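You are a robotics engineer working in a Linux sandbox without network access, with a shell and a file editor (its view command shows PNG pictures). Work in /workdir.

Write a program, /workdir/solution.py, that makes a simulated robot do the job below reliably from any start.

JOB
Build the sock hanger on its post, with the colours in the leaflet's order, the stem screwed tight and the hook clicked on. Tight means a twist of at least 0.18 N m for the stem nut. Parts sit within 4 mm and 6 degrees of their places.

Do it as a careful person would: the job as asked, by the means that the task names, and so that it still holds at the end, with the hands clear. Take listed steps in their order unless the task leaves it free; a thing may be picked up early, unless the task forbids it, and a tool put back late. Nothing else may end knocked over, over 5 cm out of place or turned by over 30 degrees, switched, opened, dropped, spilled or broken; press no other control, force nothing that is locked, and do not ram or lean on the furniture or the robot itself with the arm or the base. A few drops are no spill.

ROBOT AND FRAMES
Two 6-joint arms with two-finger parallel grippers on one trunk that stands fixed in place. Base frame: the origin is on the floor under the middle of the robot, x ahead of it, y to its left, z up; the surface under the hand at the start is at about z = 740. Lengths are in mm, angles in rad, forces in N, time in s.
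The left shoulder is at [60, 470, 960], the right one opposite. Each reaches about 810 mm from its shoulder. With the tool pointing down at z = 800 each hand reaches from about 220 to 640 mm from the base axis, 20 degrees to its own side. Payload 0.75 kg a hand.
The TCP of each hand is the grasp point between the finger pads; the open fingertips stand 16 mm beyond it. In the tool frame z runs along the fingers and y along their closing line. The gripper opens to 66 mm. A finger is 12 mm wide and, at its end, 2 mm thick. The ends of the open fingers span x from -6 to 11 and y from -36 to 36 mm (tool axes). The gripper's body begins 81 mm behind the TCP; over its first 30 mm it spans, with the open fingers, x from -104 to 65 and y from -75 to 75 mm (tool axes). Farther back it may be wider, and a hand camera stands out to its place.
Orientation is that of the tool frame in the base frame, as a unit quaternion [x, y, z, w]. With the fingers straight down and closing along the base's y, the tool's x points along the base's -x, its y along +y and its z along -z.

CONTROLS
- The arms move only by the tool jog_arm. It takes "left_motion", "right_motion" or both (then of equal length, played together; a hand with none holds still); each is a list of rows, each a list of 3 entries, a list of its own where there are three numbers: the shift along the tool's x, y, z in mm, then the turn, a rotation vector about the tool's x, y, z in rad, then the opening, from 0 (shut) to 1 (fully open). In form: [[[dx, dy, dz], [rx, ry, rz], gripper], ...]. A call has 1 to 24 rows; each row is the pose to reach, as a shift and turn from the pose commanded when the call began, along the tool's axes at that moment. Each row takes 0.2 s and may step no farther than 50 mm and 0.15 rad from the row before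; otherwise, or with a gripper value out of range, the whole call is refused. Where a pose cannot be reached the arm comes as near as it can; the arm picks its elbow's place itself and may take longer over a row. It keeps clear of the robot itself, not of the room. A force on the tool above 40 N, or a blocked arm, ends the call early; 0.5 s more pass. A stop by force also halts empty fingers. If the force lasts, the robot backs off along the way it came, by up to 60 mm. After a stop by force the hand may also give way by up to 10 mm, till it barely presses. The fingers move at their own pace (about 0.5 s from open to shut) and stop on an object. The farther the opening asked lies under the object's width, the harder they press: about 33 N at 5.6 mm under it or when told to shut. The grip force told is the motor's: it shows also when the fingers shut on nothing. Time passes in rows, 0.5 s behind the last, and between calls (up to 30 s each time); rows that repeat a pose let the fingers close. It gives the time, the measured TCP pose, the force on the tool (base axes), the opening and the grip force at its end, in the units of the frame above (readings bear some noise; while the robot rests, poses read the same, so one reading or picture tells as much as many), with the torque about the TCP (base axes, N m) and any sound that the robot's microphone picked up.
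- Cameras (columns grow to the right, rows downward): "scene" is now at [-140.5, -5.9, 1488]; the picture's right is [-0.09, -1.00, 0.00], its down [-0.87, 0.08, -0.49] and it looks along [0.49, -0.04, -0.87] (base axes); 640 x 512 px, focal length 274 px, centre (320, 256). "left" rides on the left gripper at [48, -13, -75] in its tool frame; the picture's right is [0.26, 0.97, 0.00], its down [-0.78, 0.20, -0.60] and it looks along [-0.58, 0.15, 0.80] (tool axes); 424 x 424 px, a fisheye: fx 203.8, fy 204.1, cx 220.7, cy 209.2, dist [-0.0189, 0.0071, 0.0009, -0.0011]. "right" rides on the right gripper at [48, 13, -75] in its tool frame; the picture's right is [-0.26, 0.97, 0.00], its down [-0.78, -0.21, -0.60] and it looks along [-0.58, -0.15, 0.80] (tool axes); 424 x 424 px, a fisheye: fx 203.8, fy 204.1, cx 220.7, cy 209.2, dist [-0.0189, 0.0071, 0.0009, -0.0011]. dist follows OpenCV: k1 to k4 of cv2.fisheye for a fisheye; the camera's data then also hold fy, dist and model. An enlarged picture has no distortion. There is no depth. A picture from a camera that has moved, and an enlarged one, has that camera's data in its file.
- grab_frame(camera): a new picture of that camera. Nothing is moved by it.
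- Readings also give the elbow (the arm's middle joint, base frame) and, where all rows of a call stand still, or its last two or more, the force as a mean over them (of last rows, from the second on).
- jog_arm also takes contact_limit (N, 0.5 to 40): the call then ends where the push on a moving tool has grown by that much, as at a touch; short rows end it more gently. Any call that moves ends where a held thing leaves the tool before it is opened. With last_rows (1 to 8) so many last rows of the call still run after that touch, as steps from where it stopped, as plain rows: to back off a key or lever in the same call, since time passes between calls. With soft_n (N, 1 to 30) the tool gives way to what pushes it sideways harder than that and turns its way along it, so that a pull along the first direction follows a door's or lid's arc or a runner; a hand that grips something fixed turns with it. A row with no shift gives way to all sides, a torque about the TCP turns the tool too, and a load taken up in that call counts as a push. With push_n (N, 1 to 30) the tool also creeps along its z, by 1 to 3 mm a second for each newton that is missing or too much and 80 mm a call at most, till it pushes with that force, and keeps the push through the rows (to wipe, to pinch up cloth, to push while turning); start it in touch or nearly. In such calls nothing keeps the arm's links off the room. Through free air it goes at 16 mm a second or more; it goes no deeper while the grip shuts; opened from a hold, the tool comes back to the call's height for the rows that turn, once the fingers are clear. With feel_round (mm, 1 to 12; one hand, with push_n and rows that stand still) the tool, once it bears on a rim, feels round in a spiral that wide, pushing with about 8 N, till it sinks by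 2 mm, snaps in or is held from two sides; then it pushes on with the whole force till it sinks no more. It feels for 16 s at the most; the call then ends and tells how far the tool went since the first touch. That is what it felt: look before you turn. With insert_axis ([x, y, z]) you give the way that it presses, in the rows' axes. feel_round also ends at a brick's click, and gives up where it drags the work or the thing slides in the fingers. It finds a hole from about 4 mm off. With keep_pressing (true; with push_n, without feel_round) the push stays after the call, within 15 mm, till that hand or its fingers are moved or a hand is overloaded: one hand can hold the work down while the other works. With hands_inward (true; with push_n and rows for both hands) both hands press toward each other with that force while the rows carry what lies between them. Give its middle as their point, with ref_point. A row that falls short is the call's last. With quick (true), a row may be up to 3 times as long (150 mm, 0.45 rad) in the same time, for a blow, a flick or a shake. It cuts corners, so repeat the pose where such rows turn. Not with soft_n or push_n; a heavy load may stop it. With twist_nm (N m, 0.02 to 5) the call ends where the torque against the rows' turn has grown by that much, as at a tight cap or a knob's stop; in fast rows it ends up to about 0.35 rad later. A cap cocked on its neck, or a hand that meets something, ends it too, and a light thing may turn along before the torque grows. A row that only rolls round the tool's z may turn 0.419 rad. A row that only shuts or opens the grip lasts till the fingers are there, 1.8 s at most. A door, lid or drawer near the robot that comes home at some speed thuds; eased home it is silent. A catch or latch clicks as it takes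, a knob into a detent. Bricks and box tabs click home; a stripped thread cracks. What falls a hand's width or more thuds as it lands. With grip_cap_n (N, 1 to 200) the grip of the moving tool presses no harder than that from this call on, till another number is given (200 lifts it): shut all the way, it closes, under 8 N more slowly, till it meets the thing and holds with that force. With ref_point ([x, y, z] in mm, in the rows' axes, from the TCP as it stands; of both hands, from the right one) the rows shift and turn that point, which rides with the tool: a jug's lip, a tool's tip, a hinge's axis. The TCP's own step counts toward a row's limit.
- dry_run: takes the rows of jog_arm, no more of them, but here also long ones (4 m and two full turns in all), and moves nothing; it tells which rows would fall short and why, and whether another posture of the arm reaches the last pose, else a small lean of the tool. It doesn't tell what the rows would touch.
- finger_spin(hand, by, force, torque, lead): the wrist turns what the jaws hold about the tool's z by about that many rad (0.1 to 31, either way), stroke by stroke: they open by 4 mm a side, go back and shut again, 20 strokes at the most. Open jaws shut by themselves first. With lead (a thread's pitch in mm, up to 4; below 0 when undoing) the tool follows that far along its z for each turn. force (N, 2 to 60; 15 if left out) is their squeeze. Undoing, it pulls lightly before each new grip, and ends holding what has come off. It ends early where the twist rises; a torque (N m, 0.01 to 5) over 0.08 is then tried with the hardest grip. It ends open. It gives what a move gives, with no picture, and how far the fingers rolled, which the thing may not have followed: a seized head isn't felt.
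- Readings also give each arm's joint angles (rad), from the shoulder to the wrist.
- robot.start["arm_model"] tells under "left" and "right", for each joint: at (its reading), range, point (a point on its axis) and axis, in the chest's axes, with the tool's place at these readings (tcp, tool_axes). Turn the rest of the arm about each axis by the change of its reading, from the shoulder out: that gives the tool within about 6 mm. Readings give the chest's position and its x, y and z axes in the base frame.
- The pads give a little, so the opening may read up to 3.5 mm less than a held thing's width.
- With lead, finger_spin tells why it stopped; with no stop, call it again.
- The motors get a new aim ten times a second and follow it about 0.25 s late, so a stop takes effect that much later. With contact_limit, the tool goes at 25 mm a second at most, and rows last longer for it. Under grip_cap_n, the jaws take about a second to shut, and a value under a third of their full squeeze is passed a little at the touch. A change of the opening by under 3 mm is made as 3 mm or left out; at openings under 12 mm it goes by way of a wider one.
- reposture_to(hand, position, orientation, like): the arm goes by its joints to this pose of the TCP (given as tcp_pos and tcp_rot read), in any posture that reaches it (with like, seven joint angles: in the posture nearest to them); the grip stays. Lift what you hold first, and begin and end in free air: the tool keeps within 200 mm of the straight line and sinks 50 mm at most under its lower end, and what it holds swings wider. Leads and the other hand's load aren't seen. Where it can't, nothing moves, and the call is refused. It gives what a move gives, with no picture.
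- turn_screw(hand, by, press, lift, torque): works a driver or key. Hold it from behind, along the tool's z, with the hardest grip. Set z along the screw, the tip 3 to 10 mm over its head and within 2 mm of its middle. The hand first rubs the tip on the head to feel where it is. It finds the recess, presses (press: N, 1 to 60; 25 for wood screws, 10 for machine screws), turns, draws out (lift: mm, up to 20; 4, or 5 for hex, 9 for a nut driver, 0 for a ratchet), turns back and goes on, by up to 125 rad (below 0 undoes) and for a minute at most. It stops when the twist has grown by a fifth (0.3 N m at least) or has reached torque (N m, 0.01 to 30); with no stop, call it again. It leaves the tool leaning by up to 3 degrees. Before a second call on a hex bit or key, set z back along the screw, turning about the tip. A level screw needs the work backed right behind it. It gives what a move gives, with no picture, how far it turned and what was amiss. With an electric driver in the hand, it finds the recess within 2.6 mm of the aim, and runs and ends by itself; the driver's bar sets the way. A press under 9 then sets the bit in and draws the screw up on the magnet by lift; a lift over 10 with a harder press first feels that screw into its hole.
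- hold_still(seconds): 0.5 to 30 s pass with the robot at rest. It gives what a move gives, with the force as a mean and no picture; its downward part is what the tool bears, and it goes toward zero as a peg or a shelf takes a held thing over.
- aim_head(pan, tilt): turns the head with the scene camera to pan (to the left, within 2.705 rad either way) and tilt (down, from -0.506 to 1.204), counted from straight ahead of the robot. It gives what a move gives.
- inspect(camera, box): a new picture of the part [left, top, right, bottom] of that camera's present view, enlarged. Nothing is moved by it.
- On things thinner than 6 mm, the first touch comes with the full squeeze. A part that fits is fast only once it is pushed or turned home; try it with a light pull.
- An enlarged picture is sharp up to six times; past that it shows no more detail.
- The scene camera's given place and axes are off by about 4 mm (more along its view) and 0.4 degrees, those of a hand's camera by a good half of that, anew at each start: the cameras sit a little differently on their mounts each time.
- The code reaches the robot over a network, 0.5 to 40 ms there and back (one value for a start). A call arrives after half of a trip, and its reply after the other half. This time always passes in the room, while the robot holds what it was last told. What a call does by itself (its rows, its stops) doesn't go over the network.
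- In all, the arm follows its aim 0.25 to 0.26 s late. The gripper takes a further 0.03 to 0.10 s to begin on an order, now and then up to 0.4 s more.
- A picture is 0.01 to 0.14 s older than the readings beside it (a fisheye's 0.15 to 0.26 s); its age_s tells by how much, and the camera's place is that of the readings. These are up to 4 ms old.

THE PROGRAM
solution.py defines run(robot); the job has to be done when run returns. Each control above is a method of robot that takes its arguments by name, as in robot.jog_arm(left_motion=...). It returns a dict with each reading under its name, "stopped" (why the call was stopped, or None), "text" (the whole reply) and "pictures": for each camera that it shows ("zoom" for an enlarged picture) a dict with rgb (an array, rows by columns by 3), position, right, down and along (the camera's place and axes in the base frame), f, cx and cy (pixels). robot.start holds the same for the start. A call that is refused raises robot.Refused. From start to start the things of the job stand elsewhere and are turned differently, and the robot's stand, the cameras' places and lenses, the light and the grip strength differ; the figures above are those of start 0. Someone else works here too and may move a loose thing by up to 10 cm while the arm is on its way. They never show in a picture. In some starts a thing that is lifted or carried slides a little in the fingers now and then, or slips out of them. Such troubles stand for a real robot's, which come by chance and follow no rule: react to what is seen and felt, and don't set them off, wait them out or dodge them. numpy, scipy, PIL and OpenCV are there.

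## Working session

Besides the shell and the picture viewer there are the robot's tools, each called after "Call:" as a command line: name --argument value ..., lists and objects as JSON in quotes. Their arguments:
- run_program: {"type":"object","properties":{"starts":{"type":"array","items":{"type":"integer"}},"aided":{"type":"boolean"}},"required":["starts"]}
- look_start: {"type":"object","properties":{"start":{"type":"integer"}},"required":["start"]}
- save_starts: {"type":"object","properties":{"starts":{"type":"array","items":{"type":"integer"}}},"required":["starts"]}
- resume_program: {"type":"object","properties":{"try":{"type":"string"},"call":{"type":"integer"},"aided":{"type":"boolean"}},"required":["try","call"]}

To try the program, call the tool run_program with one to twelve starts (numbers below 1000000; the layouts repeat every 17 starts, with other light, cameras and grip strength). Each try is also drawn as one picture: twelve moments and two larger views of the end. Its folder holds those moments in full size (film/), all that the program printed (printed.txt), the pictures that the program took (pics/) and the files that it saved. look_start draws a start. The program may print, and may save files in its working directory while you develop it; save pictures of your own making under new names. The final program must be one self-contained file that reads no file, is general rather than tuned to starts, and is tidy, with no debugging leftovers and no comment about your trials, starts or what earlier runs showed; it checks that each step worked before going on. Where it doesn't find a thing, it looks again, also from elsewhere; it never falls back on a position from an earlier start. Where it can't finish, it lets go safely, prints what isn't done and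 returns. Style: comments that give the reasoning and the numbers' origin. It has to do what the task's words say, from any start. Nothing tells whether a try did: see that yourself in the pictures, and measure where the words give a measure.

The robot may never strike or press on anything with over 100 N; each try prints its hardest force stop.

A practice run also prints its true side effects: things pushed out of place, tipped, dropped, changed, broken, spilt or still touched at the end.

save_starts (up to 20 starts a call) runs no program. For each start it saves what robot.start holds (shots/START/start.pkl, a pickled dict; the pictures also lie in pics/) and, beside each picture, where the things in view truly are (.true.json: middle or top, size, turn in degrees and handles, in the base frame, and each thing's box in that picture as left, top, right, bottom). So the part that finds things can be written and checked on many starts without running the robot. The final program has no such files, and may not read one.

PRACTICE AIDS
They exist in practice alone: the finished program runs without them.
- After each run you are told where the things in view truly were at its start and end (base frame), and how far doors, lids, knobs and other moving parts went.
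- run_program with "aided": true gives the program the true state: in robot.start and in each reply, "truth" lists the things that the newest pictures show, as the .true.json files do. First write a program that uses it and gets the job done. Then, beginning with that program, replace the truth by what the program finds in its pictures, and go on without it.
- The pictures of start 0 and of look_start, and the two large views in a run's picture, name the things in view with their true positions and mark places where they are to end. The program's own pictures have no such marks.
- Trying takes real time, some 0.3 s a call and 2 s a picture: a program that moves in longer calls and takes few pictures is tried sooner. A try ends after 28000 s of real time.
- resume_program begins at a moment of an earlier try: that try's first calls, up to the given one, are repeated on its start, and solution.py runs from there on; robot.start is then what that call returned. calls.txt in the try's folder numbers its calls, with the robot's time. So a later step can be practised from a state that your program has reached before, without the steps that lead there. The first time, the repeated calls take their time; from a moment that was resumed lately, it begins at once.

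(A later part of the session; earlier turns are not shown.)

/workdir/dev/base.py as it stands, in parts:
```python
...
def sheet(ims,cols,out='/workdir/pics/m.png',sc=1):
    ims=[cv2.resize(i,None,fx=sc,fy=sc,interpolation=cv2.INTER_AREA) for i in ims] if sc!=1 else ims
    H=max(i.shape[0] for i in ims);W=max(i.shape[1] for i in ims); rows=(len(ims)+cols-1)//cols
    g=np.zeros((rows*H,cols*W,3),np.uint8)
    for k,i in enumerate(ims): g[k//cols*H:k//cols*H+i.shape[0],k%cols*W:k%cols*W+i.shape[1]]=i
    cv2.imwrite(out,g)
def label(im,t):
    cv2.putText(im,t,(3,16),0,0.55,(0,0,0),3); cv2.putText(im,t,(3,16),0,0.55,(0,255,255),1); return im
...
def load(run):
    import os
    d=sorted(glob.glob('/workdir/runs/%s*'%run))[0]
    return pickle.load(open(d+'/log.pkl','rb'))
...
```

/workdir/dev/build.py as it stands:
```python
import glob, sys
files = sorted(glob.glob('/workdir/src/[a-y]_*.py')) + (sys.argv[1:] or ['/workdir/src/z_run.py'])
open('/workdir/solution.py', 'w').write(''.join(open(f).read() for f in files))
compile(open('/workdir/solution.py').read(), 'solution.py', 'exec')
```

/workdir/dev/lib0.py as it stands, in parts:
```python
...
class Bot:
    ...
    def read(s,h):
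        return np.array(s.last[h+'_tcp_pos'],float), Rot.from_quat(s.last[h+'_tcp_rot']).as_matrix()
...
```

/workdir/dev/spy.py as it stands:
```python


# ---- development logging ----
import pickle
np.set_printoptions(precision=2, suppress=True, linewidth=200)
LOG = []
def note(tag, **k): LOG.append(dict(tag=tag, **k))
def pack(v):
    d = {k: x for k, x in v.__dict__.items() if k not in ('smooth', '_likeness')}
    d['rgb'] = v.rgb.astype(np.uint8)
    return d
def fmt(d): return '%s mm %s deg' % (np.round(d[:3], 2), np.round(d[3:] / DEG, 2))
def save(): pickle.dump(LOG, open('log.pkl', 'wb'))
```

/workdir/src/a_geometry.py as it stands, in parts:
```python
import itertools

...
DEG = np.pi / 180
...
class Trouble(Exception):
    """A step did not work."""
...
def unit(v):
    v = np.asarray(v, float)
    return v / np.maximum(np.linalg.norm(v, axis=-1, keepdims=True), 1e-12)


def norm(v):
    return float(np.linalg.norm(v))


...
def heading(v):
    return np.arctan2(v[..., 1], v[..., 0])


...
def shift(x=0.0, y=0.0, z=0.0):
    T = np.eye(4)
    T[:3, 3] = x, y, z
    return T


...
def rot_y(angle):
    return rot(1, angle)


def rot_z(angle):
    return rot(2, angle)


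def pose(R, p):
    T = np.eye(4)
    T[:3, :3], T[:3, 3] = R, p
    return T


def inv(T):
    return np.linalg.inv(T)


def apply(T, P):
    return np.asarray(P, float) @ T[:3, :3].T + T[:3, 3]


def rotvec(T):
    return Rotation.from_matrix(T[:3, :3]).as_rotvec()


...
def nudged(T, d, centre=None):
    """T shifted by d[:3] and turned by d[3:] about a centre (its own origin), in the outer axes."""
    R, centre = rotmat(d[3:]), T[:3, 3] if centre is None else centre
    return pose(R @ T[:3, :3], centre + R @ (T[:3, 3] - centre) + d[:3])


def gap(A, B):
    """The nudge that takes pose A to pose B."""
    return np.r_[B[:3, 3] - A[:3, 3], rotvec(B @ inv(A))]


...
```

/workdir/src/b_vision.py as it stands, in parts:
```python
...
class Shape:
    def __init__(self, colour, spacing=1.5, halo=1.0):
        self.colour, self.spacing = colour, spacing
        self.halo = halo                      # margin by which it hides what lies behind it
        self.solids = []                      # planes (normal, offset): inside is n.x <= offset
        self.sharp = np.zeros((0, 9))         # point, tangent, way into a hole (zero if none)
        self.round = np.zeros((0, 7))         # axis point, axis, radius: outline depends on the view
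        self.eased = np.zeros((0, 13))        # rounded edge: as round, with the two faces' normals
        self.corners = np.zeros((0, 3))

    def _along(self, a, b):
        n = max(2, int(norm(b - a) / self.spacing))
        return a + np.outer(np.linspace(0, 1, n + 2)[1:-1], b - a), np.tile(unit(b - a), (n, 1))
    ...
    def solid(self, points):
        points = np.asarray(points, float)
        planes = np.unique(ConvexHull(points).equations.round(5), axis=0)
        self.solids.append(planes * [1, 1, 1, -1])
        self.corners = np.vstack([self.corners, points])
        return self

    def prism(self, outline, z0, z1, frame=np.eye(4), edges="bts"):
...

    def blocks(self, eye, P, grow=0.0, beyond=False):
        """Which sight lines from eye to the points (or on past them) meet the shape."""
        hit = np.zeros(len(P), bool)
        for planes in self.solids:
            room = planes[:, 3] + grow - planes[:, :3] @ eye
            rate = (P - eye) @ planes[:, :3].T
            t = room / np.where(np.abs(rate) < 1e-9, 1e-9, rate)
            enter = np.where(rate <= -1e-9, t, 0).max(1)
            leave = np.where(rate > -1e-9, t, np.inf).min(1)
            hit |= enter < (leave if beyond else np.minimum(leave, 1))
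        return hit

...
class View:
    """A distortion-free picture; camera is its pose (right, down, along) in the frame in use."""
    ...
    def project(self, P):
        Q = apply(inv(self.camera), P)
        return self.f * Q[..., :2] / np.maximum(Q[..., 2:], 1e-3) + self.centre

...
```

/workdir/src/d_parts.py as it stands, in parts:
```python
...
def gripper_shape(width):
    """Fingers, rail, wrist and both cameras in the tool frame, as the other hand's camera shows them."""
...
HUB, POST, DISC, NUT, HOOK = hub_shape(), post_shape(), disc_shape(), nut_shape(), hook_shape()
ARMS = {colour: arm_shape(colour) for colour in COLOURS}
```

```bash
cd /workdir && cat > src/c_arm.py <<'E'


# ---------------------------------------------------------------------------
# Arm kinematics; the lengths follow from the joint points in robot.start["arm_model"]
# ---------------------------------------------------------------------------

UPPER_ARM, FOREARM, WRIST_TO_TCP, UPPER_BEND = 305.94, 300.0, 199.7, 0.1974
# The joints' ranges less a margin. The wrist stays bent, since its neighbours spin round
# when it passes through straight, and so does the elbow (0.197 is straight).
JOINT_LOW = np.array([-2.9, -1.7, 0.34, -2.9, 0.22, -2.95])
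JOINT_HIGH = np.array([2.9, 1.15, 3.0, 2.9, 2.12, 2.95])


def shoulder(side):
    """side is +1 for the right arm and -1 for the left, whose rolling joints count the other way."""
    return np.array([60.0, -470.0 * side, 960.0])


def joint_frames(side, q):
    q = np.moveaxis(np.asarray(q, float), -1, 0)
    waist = shift(*shoulder(side)) @ rot_z(side * q[0])
    elbow = waist @ rot_y(q[1] + UPPER_BEND) @ shift(z=UPPER_ARM) @ rot_y(q[2] - UPPER_BEND)
    wrist = elbow @ rot_z(side * q[3]) @ shift(z=FOREARM) @ rot_y(q[4])
    return waist, elbow, wrist, wrist @ rot_z(side * q[5]) @ shift(z=WRIST_TO_TCP)


def forward(side, q):
    return joint_frames(side, q)[3]


def jacobian(side, q):
    waist, elbow, wrist, tool = joint_frames(side, q)
    joints = ((waist, 2, side), (waist, 1, 1), (elbow, 1, 1), (elbow, 2, side), (wrist, 1, 1), (wrist, 2, side))
    axes = np.array([F[:3, k] * sign for F, k, sign in joints])
    levers = np.array([tool[:3, 3] - F[:3, 3] for F, _, _ in joints])
    return np.c_[np.cross(axes, levers), axes].T


def inverse(side, T):
    """The elbow-up joint angles for T; beyond reach, those of the stretched arm."""
    w = T[..., :3, 3] - WRIST_TO_TCP * T[..., :3, 2] - shoulder(side)
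    d = np.linalg.norm(w, axis=-1)
    down = np.arccos(w[..., 2] / d)
    upper = down - np.arccos(np.clip((UPPER_ARM ** 2 + d * d - FOREARM ** 2) / (2 * UPPER_ARM * d), -1, 1))
    fore = down + np.arccos(np.clip((FOREARM ** 2 + d * d - UPPER_ARM ** 2) / (2 * FOREARM * d), -1, 1))
    M = rot_y(-fore) @ rot_z(-heading(w)) @ T
    return np.stack([side * heading(w), upper - UPPER_BEND, fore - upper + UPPER_BEND,
                     side * np.arctan2(M[..., 1, 2], M[..., 0, 2]), np.arccos(np.clip(M[..., 2, 2], -1, 1)),
                     side * np.arctan2(M[..., 2, 1], -M[..., 2, 0])], -1)


def joint_room(q):
    return np.minimum(q - JOINT_LOW, JOINT_HIGH - q).min(-1)


def tool_at(p, towards, lean):
    """Fingers down at p, leaning by lean towards a heading; the camera is on the side they lean from."""
    return shift(*p) @ rot_z(towards) @ rot_y(np.pi - lean)


def eased(rows):
    """Shares 0..1 of a move that takes so many rows at full pace; a long one starts and ends slower."""
    n = max(1, int(np.ceil(rows)))
    steps = np.r_[0.5, np.ones(n - 1), 0.5] if n > 2 else np.ones(n)
    return np.cumsum(steps) / steps.sum()


# ---------------------------------------------------------------------------
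# One hand: true poses in, rows out
# ---------------------------------------------------------------------------

FULL_OPENING = 66.0
# What makes the true pose differ from the one read: six joint zeros, the sag of the three
# pitching joints, and the camera's seat (shift and turn). Their likely sizes:
ERROR_SIZES = np.r_[np.array([1.2, 1.2, 1.2, 2.5, 2.5, 2.5, 0.4, 0.4, 0.4]) * DEG, [2.0] * 3, [0.25 * DEG] * 3]
# How far a joint's command has to lead it (rad) to keep it sliding against its friction,
# backward and forward, as measured in free air. Each hand refines its own copy as it goes.
SLIDING_LEAD = np.array([[-0.003, -0.033, -0.014, -0.002, -0.004, -0.002],
                         [0.003, -0.003, 0.002, 0.002, 0.001, 0.002]])
LEAD_PLAY = np.array([0.003, 0.015, 0.01, 0.001, 0.004, 0.001])


class Link:
    """The robot's calls, and the newest reply that had readings."""

    def __init__(self, robot):
        self.robot, self.reply = robot, robot.start

    def call(self, name, **arguments):
        try:
            self.reply = getattr(self.robot, name)(**arguments)
        except self.robot.Refused as refusal:
            raise Trouble(f"{name} was refused: {refusal}")
        return self.reply

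    def enlarge(self, camera, uv, margin, least):
        """An enlarged picture that holds these pixels of the camera, at least least pixels high."""
        size = np.array(self.robot.start["pictures"][camera]["rgb"].shape[1::-1], float)
        low, high = np.clip(uv.min(0) - margin, 0, size), np.clip(uv.max(0) + margin, 0, size)
        half = size / 2 * min(1.0, max(((high - low) / size).max(), least / size[1]))
        middle = np.clip((low + high) / 2, half, size - half)
        box = np.r_[middle - half, middle + half].round().astype(int).tolist()
        return View(self.robot.inspect(camera=camera, box=box)["pictures"]["zoom"])


class Hand:
    def __init__(self, link, name):
        self.link, self.name, self.side = link, name, 1 if name == "right" else -1
        self.errors = np.zeros(len(ERROR_SIZES))
        self.fix = np.eye(4)                  # what the cameras add to the error model at this place
        self.lead = SLIDING_LEAD.copy()
        self.command = None                   # the commanded pose, while it is known
        self.opening = self.width
        self.load = None                      # the thing in the fingers
        self.lens = link.reply["pictures"][name]
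        self.mount = inv(self.reading) @ View(self.lens).camera

    def told(self, key):
        return self.link.reply[f"{self.name}_{key}"]

    @property
    def width(self):
        return float(self.told("grip_width"))

    @property
    def reading(self):
        return pose(Rotation.from_quat(self.told("tcp_rot")).as_matrix(), self.told("tcp_pos"))

    @property
    def joints(self):
        """The joint readings, sharpened by the TCP reading, which has the finer digits."""
        q = np.delete(np.array(self.told("joint angles"), float), 2)
        J = jacobian(self.side, q)[:3] / 0.1
        miss = (self.reading[:3, 3] - forward(self.side, q)[:3, 3]) / 0.1
        return q + np.linalg.solve(J.T @ J + np.eye(6) / 0.0006 ** 2, J.T @ miss)

    def offsets(self, q, errors=None):
        errors = self.errors if errors is None else errors
        pitch = np.cumsum(q[..., [1, 2, 4]], -1) + [UPPER_BEND, 0, 0]
        return errors[:6] + (np.sin(pitch) * errors[6:9]) @ np.eye(6)[[1, 2, 4]]

    def pose_at(self, q):
        return self.fix @ forward(self.side, q + self.offsets(q))

    def joints_for(self, T):
        q = inverse(self.side, inv(self.fix) @ T)
        return q - self.offsets(q - self.offsets(q))

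    def room(self, T):
        """By how much (rad) the joints stay inside their limits at T; below 0 it is out of reach."""
        q = self.joints_for(T)
        return np.minimum(joint_room(q), joint_room(q + self.offsets(q) * [0, 0, 1, 0, 0, 0]))

    @property
    def at(self):
        return self.pose_at(self.joints)

    def true_camera(self, q, given, errors):
        return (forward(self.side, q + self.offsets(q, errors)) @ inv(forward(self.side, q))
                @ given @ nudged(np.eye(4), errors[9:]))

    @property
    def eye(self):
        """The camera's true pose in the tool frame."""
        return self.mount @ nudged(np.eye(4), self.errors[9:])

    # -- pictures -----------------------------------------------------------

    def pixels(self, P):
        """Fisheye pixels of points given in the tool frame."""
        Q = apply(inv(self.eye), P)
        angle = np.arctan2(np.hypot(Q[:, 0], Q[:, 1]), Q[:, 2])
        angle = angle * (1 + self.lens["dist"][0] * angle ** 2 + self.lens["dist"][1] * angle ** 4)
        return unit(Q[:, :2]) * (self.lens["f"] * angle)[:, None] + [self.lens["cx"], self.lens["cy"]]

    def look(self, points, margin=12):
        """An enlarged picture round the points. Its camera is the true one; .tool is the hand's pose."""
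        uv = self.pixels(apply(inv(self.at), np.atleast_2d(points)))
        view = self.link.enlarge(self.name, uv, margin, 75)
        view.given, view.joints = view.camera, self.joints
        view.camera = self.fix @ self.true_camera(view.joints, view.given, self.errors)
        view.tool = self.at
        return view

    # -- motion -------------------------------------------------------------

    def aim(self, q):
        """Command these joint angles outright, which also tells the pose that rows count from."""
        self.command = None
        T = forward(self.side, np.maximum(q, [-9, -9, UPPER_BEND + 0.07, -9, -9, -9]))
        self.link.call("reposture_to", hand=self.name, position=T[:3, 3].tolist(),
                       orientation=Rotation.from_matrix(T[:3, :3]).as_quat().tolist(),
                       like=list(self.told("joint angles")))
        self.command = T

    def commanded(self):
        """The commanded pose. No reading tells it, so after a stop it is set anew where the hand is."""
        if self.command is None:
            self.aim(self.joints + self.lead.mean(0))
        return self.command

    def send(self, poses, **options):
        """Command these poses (as the motors count), a row each. Returns why it stopped, or None."""
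        for start in range(0, len(poses), 24):
            chunk = poses[start:start + 24]
            rows = [[S[:3, 3].tolist(), rotvec(S).tolist(), float(np.clip(self.opening / FULL_OPENING, 0, 1))]
                    for S in inv(self.commanded()) @ chunk]
            stopped = self.link.call("jog_arm", **{self.name + "_motion": rows}, **options)["stopped"]
            self.command = None if stopped or "push_n" in options else chunk[-1]
            if stopped:
                return stopped
        return None

    def play(self, aims, **options):
        """Command these joint angles, with more rows put in where a step is too long for one."""
        poses, last = [], self.commanded()
        for T in forward(self.side, np.maximum(aims, [-9, -9, UPPER_BEND + 0.07, -9, -9, -9])):
            d = gap(last, T)
            n = int(max(norm(d[:3]) / 48, norm(d[3:]) / 0.145)) + 1
            poses += [nudged(last, d * (i + 1) / n) for i in range(n)]
            last = T
        return self.send(poses, **options)

    def leading(self, path):
        """The commands that take the joints along a path, each led by what its friction takes."""
        way = np.clip(np.diff(np.vstack([self.joints, path]), axis=0) / 0.0004, -1, 1)
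        middle = self.lead.mean(0)
        return path + middle + way * (self.lead[1] - middle), way[-1]

    def follow(self, path, **options):
        """Move along a path of joint angles through free air, and learn from where it ends."""
        aims, way = self.leading(np.array(path))
        # Joints left under load creep on, so the command ends in the middle of their friction.
        stopped = self.play(np.vstack([aims, aims[-1], path[-1] + self.lead.mean(0)]), **options)
        if stopped:
            raise Trouble(f"the {self.name} arm was stopped: {stopped}")
        miss = path[-1] - self.joints
        for j in np.nonzero((np.abs(way) == 1) & (np.abs(miss) < 0.02))[0]:
            self.lead[int(way[j] > 0), j] += 0.5 * np.clip(miss[j], -0.004, 0.004)
        self.lead = np.clip(self.lead, SLIDING_LEAD - LEAD_PLAY, SLIDING_LEAD + LEAD_PLAY)

    def line(self, target, pace=20.0, start=None):
        """Joint angles along the straight way to target, pace mm a row at most, eased at both ends."""
        start = self.at if start is None else start
        d = gap(start, target)
        shares = eased(max(norm(d[:3]) / pace, norm(d[3:]) / (0.004 * pace + 0.02)))
        return self.joints_for(np.array([nudged(start, d * s) for s in shares]))

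    def swing(self, a, b, pace=40.0):
        """From joint angles a to b with every joint turning evenly: it keeps within reach and limits."""
        marks = forward(self.side, np.linspace(a, b, 7))
        steps = np.array([gap(A, B) for A, B in zip(marks, marks[1:])])
        rows = 6 * max(np.linalg.norm(steps[:, :3], axis=1).max() / pace,
                       np.linalg.norm(steps[:, 3:], axis=1).max() / (0.0035 * pace))
        return a + np.outer(eased(rows), b - a)

    def settle(self, target, tolerance=0.7, tries=4):
        """Small moves until the TCP reads within tolerance of target. Returns what is left (mm)."""
        for _ in range(tries):
            d = gap(self.at, target)
            if norm(d[:3]) < tolerance and norm(d[3:]) < (0.3 + 0.5 * tolerance) * DEG:
                break
            self.aim(self.leading(self.joints_for(target)[None])[0][0])
        return norm(gap(self.at, target)[:3])

    def grip(self, opening, rows=1, **options):
        self.opening = opening
        return self.send([self.commanded()] * rows, **options)
E
python3 - <<'E'
import re
p='/workdir/src/b_vision.py'
s=open(p).read()
s=s.replace("""        self.corners = np.zeros((0, 3))

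""","""        self.corners = np.zeros((0, 3))
        self.hulls = []

""",1)
s=s.replace("""        points = np.asarray(points, float)
        planes = np.unique(ConvexHull(points).equations.round(5), axis=0)
        self.solids.append(planes * [1, 1, 1, -1])
        self.corners = np.vstack([self.corners, points])
        return self
""","""        hull = ConvexHull(np.asarray(points, float))
        self.hulls.append(hull)
        self.solids.append(np.unique(hull.equations.round(5), axis=0) * [1, 1, 1, -1])
        self.corners = np.vstack([self.corners, hull.points])
        return self
""",1)
s=s.replace("""    def blocks(self, eye,""","""    @functools.cached_property
    def skin(self):
        \"\"\"Points on the surface, 3 mm apart near the origin and sparser farther out.\"\"\"
        cloud = [self.corners]
        for hull in self.hulls:
            for a, b, c in hull.points[hull.simplices]:
                n = min(24, int(max(norm(b - a), norm(c - a), norm(c - b)) / 3) + 1)
                i, j = np.triu_indices(n + 1)
                cloud.append(a + np.outer(j / n, b - a) + np.outer(i / n, c - b))
        cloud = np.vstack(cloud)
        cell = 3 * 2 ** np.floor(np.log2(1 + np.linalg.norm(cloud, axis=1, keepdims=True) / 25))
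        first = np.unique(np.c_[np.floor(cloud / cell), cell], axis=0, return_index=True)[1]
        return np.vstack([cloud[first], self.corners[::max(1, len(self.corners) // 100)]])

    def distance(self, P, most):
        \"\"\"How far the points lie outside the shape at least; most for those far from it.\"\"\"
        far = np.full(len(P), float(most))
        for hull, planes in zip(self.hulls, self.solids):
            near = np.nonzero(((P > hull.min_bound - most) & (P < hull.max_bound + most)).all(1))[0]
            if len(near):
                boxed = np.linalg.norm(P[near] - np.clip(P[near], hull.min_bound, hull.max_bound), axis=1)
                outside = (P[near] @ planes[:, :3].T - planes[:, 3]).max(1)
                far[near] = np.minimum(far[near], np.where(boxed > 0, np.maximum(outside, boxed), outside))
        return far

    def blocks(self, eye,""",1)
open(p,'w').write(s)
p='/workdir/src/a_geometry.py'
s=open(p).read()
s=s.replace("import itertools","import functools\nimport itertools",1)
s=s.replace("""    return np.asarray(P, float) @ T[:3, :3].T + T[:3, 3]""","""    move = T[:3, 3] if T.ndim == 2 else T[..., None, :3, 3]
    return np.asarray(P, float) @ np.swapaxes(T[..., :3, :3], -1, -2) + move""",1)
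open(p,'w').write(s)
E
python3 -c "
exec(open('dev/base.py').read())
print(sys.version)
for n,s in (('grip',gripper_shape(10)),('arm',ARMS['blue']),('disc',DISC),('nut',NUT),('hook',HOOK)):
    t=time.time(); print(n,len(s.skin),time.time()-t)
q=np.array([[.5,.2,1.2,.3,1.1,-.4],[.1,.3,1.0,-1,.8,2]]); print(inverse(-1,forward(-1,q)), inverse(1,forward(1,q[0])))
"
```

```text
3.13.15 (main, Aug  5 2026, 12:25:43) [GCC 15.3.0]
grip 1408 0.021310091018676758
arm 479 0.012003660202026367
disc 896 0.014404296875
nut 537 0.01674365997314453
hook 411 0.0408327579498291
[[ 0.5  0.2  1.2  0.3  1.1 -0.4]
 [ 0.1  0.3  1.  -1.   0.8  2. ]] [ 0.5  0.2  1.2  0.3  1.1 -0.4]
```

```bash
cd /workdir && cat > dev/e6.py <<'E'

def run(robot):
    import time
    t=time.time()
    link = Link(robot); L, R = Hand(link, 'left'), Hand(link, 'right')
    for h in (L, R): h.follow(h.swing(h.joints, h.joints_for(tool_at([330, -450 * h.side, 1000], 0, 0))))
    whole = View(robot.grab_frame(camera='scene')['pictures']['scene']); note('scene', view=pack(whole))
    for y in (-310, 0, 310):
        box = np.array(list(itertools.product((240, 780), (y - 230, y + 230), (740, 830))))
        v = link.enlarge('scene', whole.project(box), 0, 85); note('tile', view=pack(v)); print(v.f, v.centre)
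    for y in (0,):
        box = np.array(list(itertools.product((680, 900), (-280, 280), (740, 1050))))
        v = link.enlarge('scene', whole.project(box), 0, 85); note('leaf', view=pack(v)); print(v.f, v.centre)
    print(t, time.time())
    save()
E
python3 dev/build.py dev/spy.py dev/e6.py
```

```text
(no output)
```

Call:
run_program --starts '[1,2,3,4,5,6,7,8,9]'

```text
start 1: the program ran to its end; ended at 8 s after 9 calls; force stops 0; side effects: none; picture: runs/012_start1/film.png
truly, at the start (base frame, mm): blue peg arm middle [355.0, 268.0, 785.0], turned 0.0 degrees; green peg arm middle [380.0, -337.0, 785.0], turned 31.0 degrees; yellow peg arm middle [354.0, 356.0, 785.0], turned 0.0 degrees; pink peg arm middle [424.0, -413.0, 785.0], turned 31.0 degrees; blue peg arm middle [357.0, -299.0, 785.0], turned 31.0 degrees; green peg arm middle [354.0, 312.0, 785.0], turned 0.0 degrees; yellow peg arm middle [402.0, -375.0, 785.0], turned 31.0 degrees; pink peg arm middle [355.0, 224.0, 785.0], turned 0.0 degrees; locking disc middle [524.0, 317.0, 749.0], turned 51.0 degrees; stem nut middle [318.0, -123.0, 754.0], turned -171.0 degrees; swivel hook middle [553.0, -116.0, 747.0], turned -89.0 degrees; arm rack middle [329.0, 290.0, 774.0], turned -90.0 degrees; eight-sided hub middle [480.0, 0.0, 831.0], turned -90.0 degrees; arm rack middle [369.0, -369.0, 774.0], turned -59.0 degrees
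truly, at the end (base frame, mm): blue peg arm middle [355.0, 268.0, 785.0], turned 0.0 degrees; green peg arm middle [380.0, -337.0, 785.0], turned 31.0 degrees; yellow peg arm middle [354.0, 356.0, 785.0], turned 0.0 degrees; pink peg arm middle [424.0, -413.0, 785.0], turned 31.0 degrees; blue peg arm middle [357.0, -299.0, 785.0], turned 31.0 degrees; green peg arm middle [354.0, 312.0, 785.0], turned 0.0 degrees; yellow peg arm middle [402.0, -375.0, 785.0], turned 31.0 degrees; pink peg arm middle [355.0, 224.0, 785.0], turned 0.0 degrees; locking disc middle [524.0, 317.0, 749.0], turned 51.0 degrees; stem nut middle [318.0, -123.0, 754.0], turned -171.0 degrees; swivel hook middle [553.0, -116.0, 747.0], turned -89.0 degrees; arm rack middle [369.0, -369.0, 774.0], turned -59.0 degrees; arm rack middle [329.0, 290.0, 774.0], turned -90.0 degrees; peg board middle [565.0, -310.0, 751.0], turned -90.0 degrees
984.2 [-11.3 239.7]
987.2 [363.  221.9]
962.0 [758.4 207.4]
999.6 [391.5 535.5]
1798624709.6749344 1798624718.4776459

start 2: the program ran to its end; ended at 8 s after 9 calls; force stops 0; side effects: none; picture: runs/012_start2/film.png
truly, at the start (base frame, mm): blue peg arm middle [337.0, 133.0, 785.0], turned -2.0 degrees; green peg arm middle [350.0, -435.0, 785.0], turned 15.0 degrees; yellow peg arm middle [340.0, 221.0, 785.0], turned -2.0 degrees; pink peg arm middle [373.0, -520.0, 785.0], turned 15.0 degrees; blue peg arm middle [339.0, -392.0, 785.0], turned 15.0 degrees; green peg arm middle [338.0, 177.0, 785.0], turned -2.0 degrees; yellow peg arm middle [361.0, -477.0, 785.0], turned 15.0 degrees; pink peg arm middle [336.0, 89.0, 785.0], turned -2.0 degrees; locking disc middle [566.0, 158.0, 749.0], turned 89.0 degrees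; stem nut middle [293.0, -272.0, 754.0], turned 0.0 degrees; swivel hook middle [520.0, -223.0, 749.0], turned 39.0 degrees; eight-sided hub middle [430.0, -100.0, 831.0], turned -90.0 degrees; arm rack middle [312.0, 156.0, 774.0], turned -92.0 degrees; peg board middle [509.0, -330.0, 751.0], turned -102.0 degrees; arm rack middle [331.0, -463.0, 774.0], turned -75.0 degrees
truly, at the end (base frame, mm): blue peg arm middle [337.0, 133.0, 785.0], turned -2.0 degrees; green peg arm middle [350.0, -435.0, 785.0], turned 15.0 degrees; yellow peg arm middle [340.0, 221.0, 785.0], turned -2.0 degrees; pink peg arm middle [373.0, -520.0, 785.0], turned 15.0 degrees; blue peg arm middle [339.0, -392.0, 785.0], turned 15.0 degrees; green peg arm middle [338.0, 177.0, 785.0], turned -2.0 degrees; yellow peg arm middle [361.0, -477.0, 785.0], turned 15.0 degrees; pink peg arm middle [336.0, 89.0, 785.0], turned -2.0 degrees; locking disc middle [566.0, 158.0, 749.0], turned 89.0 degrees; stem nut middle [293.0, -272.0, 754.0], turned 0.0 degrees; swivel hook middle [520.0, -223.0, 749.0], turned 39.0 degrees; arm rack middle [331.0, -463.0, 774.0], turned -75.0 degrees; peg board middle [509.0, -330.0, 751.0], turned -102.0 degrees; arm rack middle [312.0, 156.0, 774.0], turned -92.0 degrees; eight-sided hub middle [430.0, -100.0, 831.0], turned -90.0 degrees
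928.7 [188.3 337.7]
847.1 [475.2 268.5]
767.6 [793.6 203.3]
931.0 [617.3 573.9]
1798624730.679621 1798624739.6900644

start 3: the program ran to its end; ended at 7 s after 9 calls; force stops 0; side effects: none; picture: runs/012_start3/film.png
truly, at the start (base frame, mm): blue peg arm middle [510.0, 304.0, 785.0], turned 36.0 degrees; green peg arm middle [474.0, -286.0, 785.0], turned -3.0 degrees; yellow peg arm middle [458.0, 375.0, 785.0], turned 36.0 degrees; pink peg arm middle [470.0, -374.0, 785.0], turned -3.0 degrees; blue peg arm middle [477.0, -242.0, 785.0], turned -3.0 degrees; green peg arm middle [484.0, 339.0, 785.0], turned 36.0 degrees; yellow peg arm middle [472.0, -330.0, 785.0], turned -3.0 degrees; pink peg arm middle [536.0, 268.0, 785.0], turned 36.0 degrees; locking disc middle [386.0, -39.0, 749.0], turned 41.0 degrees; stem nut middle [725.0, -416.0, 754.0], turned 66.0 degrees; swivel hook middle [522.0, -158.0, 747.0], turned -103.0 degrees; arm rack middle [448.0, -306.0, 774.0], turned -93.0 degrees; eight-sided hub middle [530.0, -50.0, 831.0], turned -90.0 degrees; arm rack middle [476.0, 306.0, 774.0], turned -54.0 degrees; peg board middle [686.0, -319.0, 751.0], turned -90.0 degrees
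truly, at the end (base frame, mm): blue peg arm middle [510.0, 304.0, 785.0], turned 36.0 degrees; green peg arm middle [474.0, -286.0, 785.0], turned -3.0 degrees; yellow peg arm middle [458.0, 375.0, 785.0], turned 36.0 degrees; pink peg arm middle [470.0, -374.0, 785.0], turned -3.0 degrees; blue peg arm middle [477.0, -242.0, 785.0], turned -3.0 degrees; green peg arm middle [484.0, 339.0, 785.0], turned 36.0 degrees; yellow peg arm middle [472.0, -330.0, 785.0], turned -3.0 degrees; pink peg arm middle [536.0, 268.0, 785.0], turned 36.0 degrees; locking disc middle [386.0, -39.0, 749.0], turned 41.0 degrees; stem nut middle [725.0, -416.0, 754.0], turned 66.0 degrees; swivel hook middle [522.0, -158.0, 747.0], turned -103.0 degrees; arm rack middle [448.0, -306.0, 774.0], turned -93.0 degrees; arm rack middle [476.0, 306.0, 774.0], turned -54.0 degrees
960.6 [-102.5  396.2]
975.9 [286.5 414.1]
994.2 [661.9 431.5]
919.5 [260.3 709.8]
1798624709.1997557 1798624717.4123673

start 4: the program ran to its end; ended at 8 s after 9 calls; force stops 0; side effects: none; picture: runs/012_start4/film.png
truly, at the start (base frame, mm): blue peg arm middle [417.0, 259.0, 785.0], turned 4.0 degrees; green peg arm middle [363.0, -227.0, 785.0], turned 15.0 degrees; yellow peg arm middle [411.0, 347.0, 785.0], turned 4.0 degrees; pink peg arm middle [387.0, -311.0, 785.0], turned 15.0 degrees; blue peg arm middle [352.0, -184.0, 785.0], turned 15.0 degrees; green peg arm middle [414.0, 303.0, 785.0], turned 4.0 degrees; yellow peg arm middle [375.0, -269.0, 785.0], turned 15.0 degrees; pink peg arm middle [420.0, 215.0, 785.0], turned 4.0 degrees; locking disc middle [563.0, 191.0, 749.0], turned 75.0 degrees; stem nut middle [406.0, -121.0, 754.0], turned 173.0 degrees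; swivel hook middle [532.0, -397.0, 747.0], turned 134.0 degrees; eight-sided hub middle [480.0, 50.0, 831.0], turned -90.0 degrees; arm rack middle [345.0, -255.0, 774.0], turned -75.0 degrees; arm rack middle [390.0, 280.0, 774.0], turned -86.0 degrees; peg board middle [565.0, -260.0, 751.0], turned -90.0 degrees
truly, at the end (base frame, mm): blue peg arm middle [417.0, 259.0, 785.0], turned 4.0 degrees; green peg arm middle [363.0, -227.0, 785.0], turned 15.0 degrees; yellow peg arm middle [411.0, 347.0, 785.0], turned 4.0 degrees; pink peg arm middle [387.0, -311.0, 785.0], turned 15.0 degrees; blue peg arm middle [352.0, -184.0, 785.0], turned 15.0 degrees; green peg arm middle [414.0, 303.0, 785.0], turned 4.0 degrees; yellow peg arm middle [375.0, -269.0, 785.0], turned 15.0 degrees; pink peg arm middle [420.0, 215.0, 785.0], turned 4.0 degrees; locking disc middle [563.0, 191.0, 749.0], turned 75.0 degrees; stem nut middle [406.0, -121.0, 754.0], turned 173.0 degrees; swivel hook middle [532.0, -397.0, 747.0], turned 134.0 degrees; arm rack middle [390.0, 280.0, 774.0], turned -86.0 degrees; arm rack middle [345.0, -255.0, 774.0], turned -75.0 degrees; peg board middle [565.0, -260.0, 751.0], turned -90.0 degrees
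956.5 [-104.8  385.9]
972.3 [282.4 404. ]
988.7 [653.9 420.9]
921.4 [254.2 701.2]
1798624708.1307297 1798624716.845449

start 5: the program ran to its end; ended at 8 s after 9 calls; force stops 0; side effects: none; picture: runs/012_start5/film.png
truly, at the start (base frame, mm): blue peg arm middle [440.0, 337.0, 785.0], turned -25.0 degrees; green peg arm middle [408.0, -252.0, 785.0], turned -3.0 degrees; yellow peg arm middle [478.0, 416.0, 785.0], turned -25.0 degrees; pink peg arm middle [403.0, -340.0, 785.0], turned -3.0 degrees; blue peg arm middle [411.0, -208.0, 785.0], turned -3.0 degrees; green peg arm middle [459.0, 377.0, 785.0], turned -25.0 degrees; yellow peg arm middle [405.0, -296.0, 785.0], turned -3.0 degrees; pink peg arm middle [421.0, 297.0, 785.0], turned -25.0 degrees; locking disc middle [590.0, 183.0, 749.0], turned 163.0 degrees; stem nut middle [637.0, -377.0, 754.0], turned -96.0 degrees; swivel hook middle [481.0, -127.0, 747.0], turned 91.0 degrees; eight-sided hub middle [530.0, 50.0, 831.0], turned -90.0 degrees; arm rack middle [426.0, 368.0, 774.0], turned -115.0 degrees; arm rack middle [381.0, -273.0, 774.0], turned -93.0 degrees
truly, at the end (base frame, mm): blue peg arm middle [440.0, 337.0, 785.0], turned -25.0 degrees; green peg arm middle [408.0, -252.0, 785.0], turned -3.0 degrees; yellow peg arm middle [478.0, 416.0, 785.0], turned -25.0 degrees; pink peg arm middle [403.0, -340.0, 785.0], turned -3.0 degrees; blue peg arm middle [411.0, -208.0, 785.0], turned -3.0 degrees; green peg arm middle [459.0, 377.0, 785.0], turned -25.0 degrees; yellow peg arm middle [405.0, -296.0, 785.0], turned -3.0 degrees; pink peg arm middle [421.0, 297.0, 785.0], turned -25.0 degrees; locking disc middle [590.0, 183.0, 749.0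], turned 163.0 degrees; stem nut middle [637.0, -377.0, 754.0], turned -96.0 degrees; swivel hook middle [481.0, -127.0, 747.0], turned 91.0 degrees; arm rack middle [426.0, 368.0, 774.0], turned -115.0 degrees; arm rack middle [381.0, -273.0, 774.0], turned -93.0 degrees; peg board middle [615.0, -260.0, 751.0], turned -90.0 degrees
939.9 [-108.2  120.3]
975.0 [279.9 131.8]
975.0 [659.3 148.3]
1022.4 [255.5 445.8]
1798624732.0059633 1798624740.7738364

start 6: the program ran to its end; ended at 8 s after 9 calls; force stops 0; side effects: none; picture: runs/012_start6/film.png
truly, at the start (base frame, mm): blue peg arm middle [416.0, 215.0, 785.0], turned -6.0 degrees; green peg arm middle [415.0, -342.0, 785.0], turned -5.0 degrees; yellow peg arm middle [425.0, 302.0, 785.0], turned -6.0 degrees; pink peg arm middle [407.0, -430.0, 785.0], turned -5.0 degrees; blue peg arm middle [419.0, -298.0, 785.0], turned -5.0 degrees; green peg arm middle [421.0, 258.0, 785.0], turned -6.0 degrees; yellow peg arm middle [411.0, -386.0, 785.0], turned -5.0 degrees; pink peg arm middle [412.0, 171.0, 785.0], turned -6.0 degrees; locking disc middle [612.0, 243.0, 749.0], turned 113.0 degrees; stem nut middle [484.0, -156.0, 754.0], turned 3.0 degrees; swivel hook middle [609.0, -213.0, 747.0], turned 80.0 degrees; eight-sided hub middle [480.0, 0.0, 831.0], turned -90.0 degrees; arm rack middle [393.0, 239.0, 774.0], turned -96.0 degrees; arm rack middle [388.0, -362.0, 774.0], turned -95.0 degrees
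truly, at the end (base frame, mm): blue peg arm middle [416.0, 215.0, 785.0], turned -6.0 degrees; green peg arm middle [415.0, -342.0, 785.0], turned -5.0 degrees; yellow peg arm middle [425.0, 302.0, 785.0], turned -6.0 degrees; pink peg arm middle [407.0, -430.0, 785.0], turned -5.0 degrees; blue peg arm middle [419.0, -298.0, 785.0], turned -5.0 degrees; green peg arm middle [421.0, 258.0, 785.0], turned -6.0 degrees; yellow peg arm middle [411.0, -386.0, 785.0], turned -5.0 degrees; pink peg arm middle [412.0, 171.0, 785.0], turned -6.0 degrees; locking disc middle [612.0, 243.0, 749.0], turned 113.0 degrees; stem nut middle [484.0, -156.0, 754.0], turned 3.0 degrees; swivel hook middle [609.0, -213.0, 747.0], turned 80.0 degrees; arm rack middle [388.0, -362.0, 774.0], turned -95.0 degrees; arm rack middle [393.0, 239.0, 774.0], turned -96.0 degrees; peg board middle [645.0, -338.0, 751.0], turned -57.0 degrees
917.5 [144.5 463.6]
861.3 [446.8 399. ]
801.1 [773.7 338.1]
882.7 [560.6 707.4]
1798624709.9590933 1798624718.8192155

start 7: the program ran to its end; ended at 8 s after 9 calls; force stops 0; side effects: none; picture: runs/012_start7/film.png
truly, at the start (base frame, mm): blue peg arm middle [446.0, 342.0, 785.0], turned 22.0 degrees; green peg arm middle [367.0, -246.0, 785.0], turned 10.0 degrees; yellow peg arm middle [413.0, 423.0, 785.0], turned 22.0 degrees; pink peg arm middle [382.0, -332.0, 785.0], turned 10.0 degrees; blue peg arm middle [359.0, -202.0, 785.0], turned 10.0 degrees; green peg arm middle [429.0, 382.0, 785.0], turned 22.0 degrees; yellow peg arm middle [375.0, -289.0, 785.0], turned 10.0 degrees; pink peg arm middle [463.0, 301.0, 785.0], turned 22.0 degrees; locking disc middle [596.0, 165.0, 749.0], turned -121.0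 degrees; stem nut middle [614.0, -59.0, 754.0], turned 161.0 degrees; swivel hook middle [532.0, -313.0, 753.0], turned -39.0 degrees; eight-sided hub middle [480.0, 50.0, 831.0], turned -90.0 degrees; arm rack middle [414.0, 352.0, 774.0], turned -68.0 degrees; arm rack middle [346.0, -272.0, 774.0], turned -80.0 degrees
truly, at the end (base frame, mm): blue peg arm middle [446.0, 342.0, 785.0], turned 22.0 degrees; green peg arm middle [367.0, -246.0, 785.0], turned 10.0 degrees; yellow peg arm middle [413.0, 423.0, 785.0], turned 22.0 degrees; pink peg arm middle [382.0, -332.0, 785.0], turned 10.0 degrees; blue peg arm middle [359.0, -202.0, 785.0], turned 10.0 degrees; green peg arm middle [429.0, 382.0, 785.0], turned 22.0 degrees; yellow peg arm middle [375.0, -289.0, 785.0], turned 10.0 degrees; pink peg arm middle [463.0, 301.0, 785.0], turned 22.0 degrees; locking disc middle [596.0, 165.0, 749.0], turned -121.0 degrees; stem nut middle [614.0, -59.0, 754.0], turned 161.0 degrees; swivel hook middle [532.0, -313.0, 753.0], turned -39.0 degrees; arm rack middle [414.0, 352.0, 774.0], turned -68.0 degrees; arm rack middle [346.0, -272.0, 774.0], turned -80.0 degrees; peg board middle [582.0, -232.0, 751.0], turned -108.0 degrees
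993.0 [-31.6 368.9]
998.7 [348.9 360.3]
981.8 [740.7 347.7]
939.4 [364.5 656.8]
1798624733.0043743 1798624741.9235556

start 8: the program ran to its end; ended at 7 s after 9 calls; force stops 0; side effects: none; picture: runs/012_start8/film.png
truly, at the start (base frame, mm): blue peg arm middle [443.0, 234.0, 785.0], turned 3.0 degrees; green peg arm middle [442.0, -320.0, 785.0], turned 20.0 degrees; yellow peg arm middle [438.0, 322.0, 785.0], turned 3.0 degrees; pink peg arm middle [472.0, -403.0, 785.0], turned 20.0 degrees; blue peg arm middle [427.0, -279.0, 785.0], turned 20.0 degrees; green peg arm middle [441.0, 278.0, 785.0], turned 3.0 degrees; yellow peg arm middle [457.0, -362.0, 785.0], turned 20.0 degrees; pink peg arm middle [446.0, 190.0, 785.0], turned 3.0 degrees; locking disc middle [717.0, 340.0, 749.0], turned -150.0 degrees; stem nut middle [647.0, 73.0, 754.0], turned -157.0 degrees; swivel hook middle [483.0, -215.0, 747.0], turned -117.0 degrees; arm rack middle [416.0, 255.0, 774.0], turned -87.0 degrees; arm rack middle [425.0, -349.0, 774.0], turned -70.0 degrees; eight-sided hub middle [530.0, 0.0, 831.0], turned -90.0 degrees; peg board middle [615.0, -310.0, 751.0], turned -90.0 degrees
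truly, at the end (base frame, mm): blue peg arm middle [443.0, 234.0, 785.0], turned 3.0 degrees; green peg arm middle [442.0, -320.0, 785.0], turned 20.0 degrees; yellow peg arm middle [438.0, 322.0, 785.0], turned 3.0 degrees; pink peg arm middle [472.0, -403.0, 785.0], turned 20.0 degrees; blue peg arm middle [427.0, -279.0, 785.0], turned 20.0 degrees; green peg arm middle [441.0, 278.0, 785.0], turned 3.0 degrees; yellow peg arm middle [457.0, -362.0, 785.0], turned 20.0 degrees; pink peg arm middle [446.0, 190.0, 785.0], turned 3.0 degrees; locking disc middle [717.0, 340.0, 749.0], turned -150.0 degrees; stem nut middle [647.0, 73.0, 754.0], turned -157.0 degrees; swivel hook middle [483.0, -215.0, 747.0], turned -117.0 degrees; arm rack middle [425.0, -349.0, 774.0], turned -70.0 degrees; arm rack middle [416.0, 255.0, 774.0], turned -87.0 degrees; peg board middle [615.0, -310.0, 751.0], turned -90.0 degrees
957.6 [ 90.9 396.3]
905.8 [419.8 348.9]
859.4 [774.1 303.1]
931.0 [504.4 657.3]
1798624750.2525728 1798624758.238818

start 9: the program ran to its end; ended at 8 s after 9 calls; force stops 0; side effects: none; picture: runs/012_start9/film.png
truly, at the start (base frame, mm): blue peg arm middle [400.0, 193.0, 785.0], turned 27.0 degrees; green peg arm middle [407.0, -284.0, 785.0], turned -14.0 degrees; yellow peg arm middle [361.0, 272.0, 785.0], turned 27.0 degrees; pink peg arm middle [386.0, -370.0, 785.0], turned -14.0 degrees; blue peg arm middle [418.0, -242.0, 785.0], turned -14.0 degrees; green peg arm middle [381.0, 232.0, 785.0], turned 27.0 degrees; yellow peg arm middle [397.0, -327.0, 785.0], turned -14.0 degrees; pink peg arm middle [420.0, 154.0, 785.0], turned 27.0 degrees; locking disc middle [542.0, 262.0, 749.0], turned 73.0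 degrees; stem nut middle [416.0, -490.0, 754.0], turned 43.0 degrees; swivel hook middle [694.0, -259.0, 747.0], turned 130.0 degrees; arm rack middle [377.0, -299.0, 774.0], turned -104.0 degrees; arm rack middle [367.0, 201.0, 774.0], turned -63.0 degrees; eight-sided hub middle [480.0, -50.0, 831.0], turned -90.0 degrees
truly, at the end (base frame, mm): blue peg arm middle [400.0, 193.0, 785.0], turned 27.0 degrees; green peg arm middle [407.0, -284.0, 785.0], turned -14.0 degrees; yellow peg arm middle [361.0, 272.0, 785.0], turned 27.0 degrees; pink peg arm middle [386.0, -370.0, 785.0], turned -14.0 degrees; blue peg arm middle [418.0, -242.0, 785.0], turned -14.0 degrees; green peg arm middle [381.0, 232.0, 785.0], turned 27.0 degrees; yellow peg arm middle [397.0, -327.0, 785.0], turned -14.0 degrees; pink peg arm middle [420.0, 154.0, 785.0], turned 27.0 degrees; locking disc middle [542.0, 262.0, 749.0], turned 73.0 degrees; stem nut middle [416.0, -490.0, 754.0], turned 43.0 degrees; swivel hook middle [694.0, -259.0, 747.0], turned 130.0 degrees; arm rack middle [377.0, -299.0, 774.0], turned -104.0 degrees; arm rack middle [367.0, 201.0, 774.0], turned -63.0 degrees; peg board middle [565.0, -360.0, 751.0], turned -90.0 degrees
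985.3 [ 30.4 228.4]
951.7 [392.2 200.2]
910.3 [773.1 174.8]
997.0 [441.4 511.5]
1798624730.9325 1798624740.298276
```

```bash
cd /workdir; tail -qn1 runs/01[2-9]*/printed.txt runs/02*/printed.txt; ls runs runs/012*
```

```text
1798624709.6749344 1798624718.4776459
1798624730.679621 1798624739.6900644
1798624709.1997557 1798624717.4123673
1798624708.1307297 1798624716.845449
1798624732.0059633 1798624740.7738364
1798624709.9590933 1798624718.8192155
1798624733.0043743 1798624741.9235556
1798624750.2525728 1798624758.238818
1798624730.9325 1798624740.298276
runs:
002_start0
003_start0
004_start0
005_start0
006_start0
007_start0
008_start0
009_start0
010_start0
011_start0
012_start1
012_start2
012_start3
012_start4
012_start5
012_start6
012_start7
012_start8
012_start9

runs/012_start1:
calls.txt
film
film.png
log.pkl
pics
printed.txt
solution.py

runs/012_start2:
calls.txt
film
film.png
log.pkl
pics
printed.txt
solution.py

runs/012_start3:
calls.txt
film
film.png
log.pkl
pics
printed.txt
solution.py

runs/012_start4:
calls.txt
film
film.png
log.pkl
pics
printed.txt
solution.py

runs/012_start5:
calls.txt
film
film.png
log.pkl
pics
printed.txt
solution.py

runs/012_start6:
calls.txt
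film
film.png
log.pkl
pics
printed.txt
solution.py

runs/012_start7:
calls.txt
film
film.png
log.pkl
pics
printed.txt
solution.py

runs/012_start8:
calls.txt
film
film.png
log.pkl
pics
printed.txt
solution.py

runs/012_start9:
calls.txt
film
film.png
log.pkl
pics
printed.txt
solution.pytail: cannot open 'runs/02*/printed.txt' for reading: No such file or directory
```

```bash
cd /workdir && python3 - <<'E'
exec(open('dev/base.py').read())
ims=[]
for s in (2,5,7,8):
    L=load('012_start%d'%s)
    ims+=[label(e['view']['rgb'][:,:,::-1].copy(),'%d %s'%(s,e['tag'])) for e in [L[0],L[3],L[2],L[1],L[4]]]
sheet(ims,5,sc=0.6)
E
```

```text
(no output)
```

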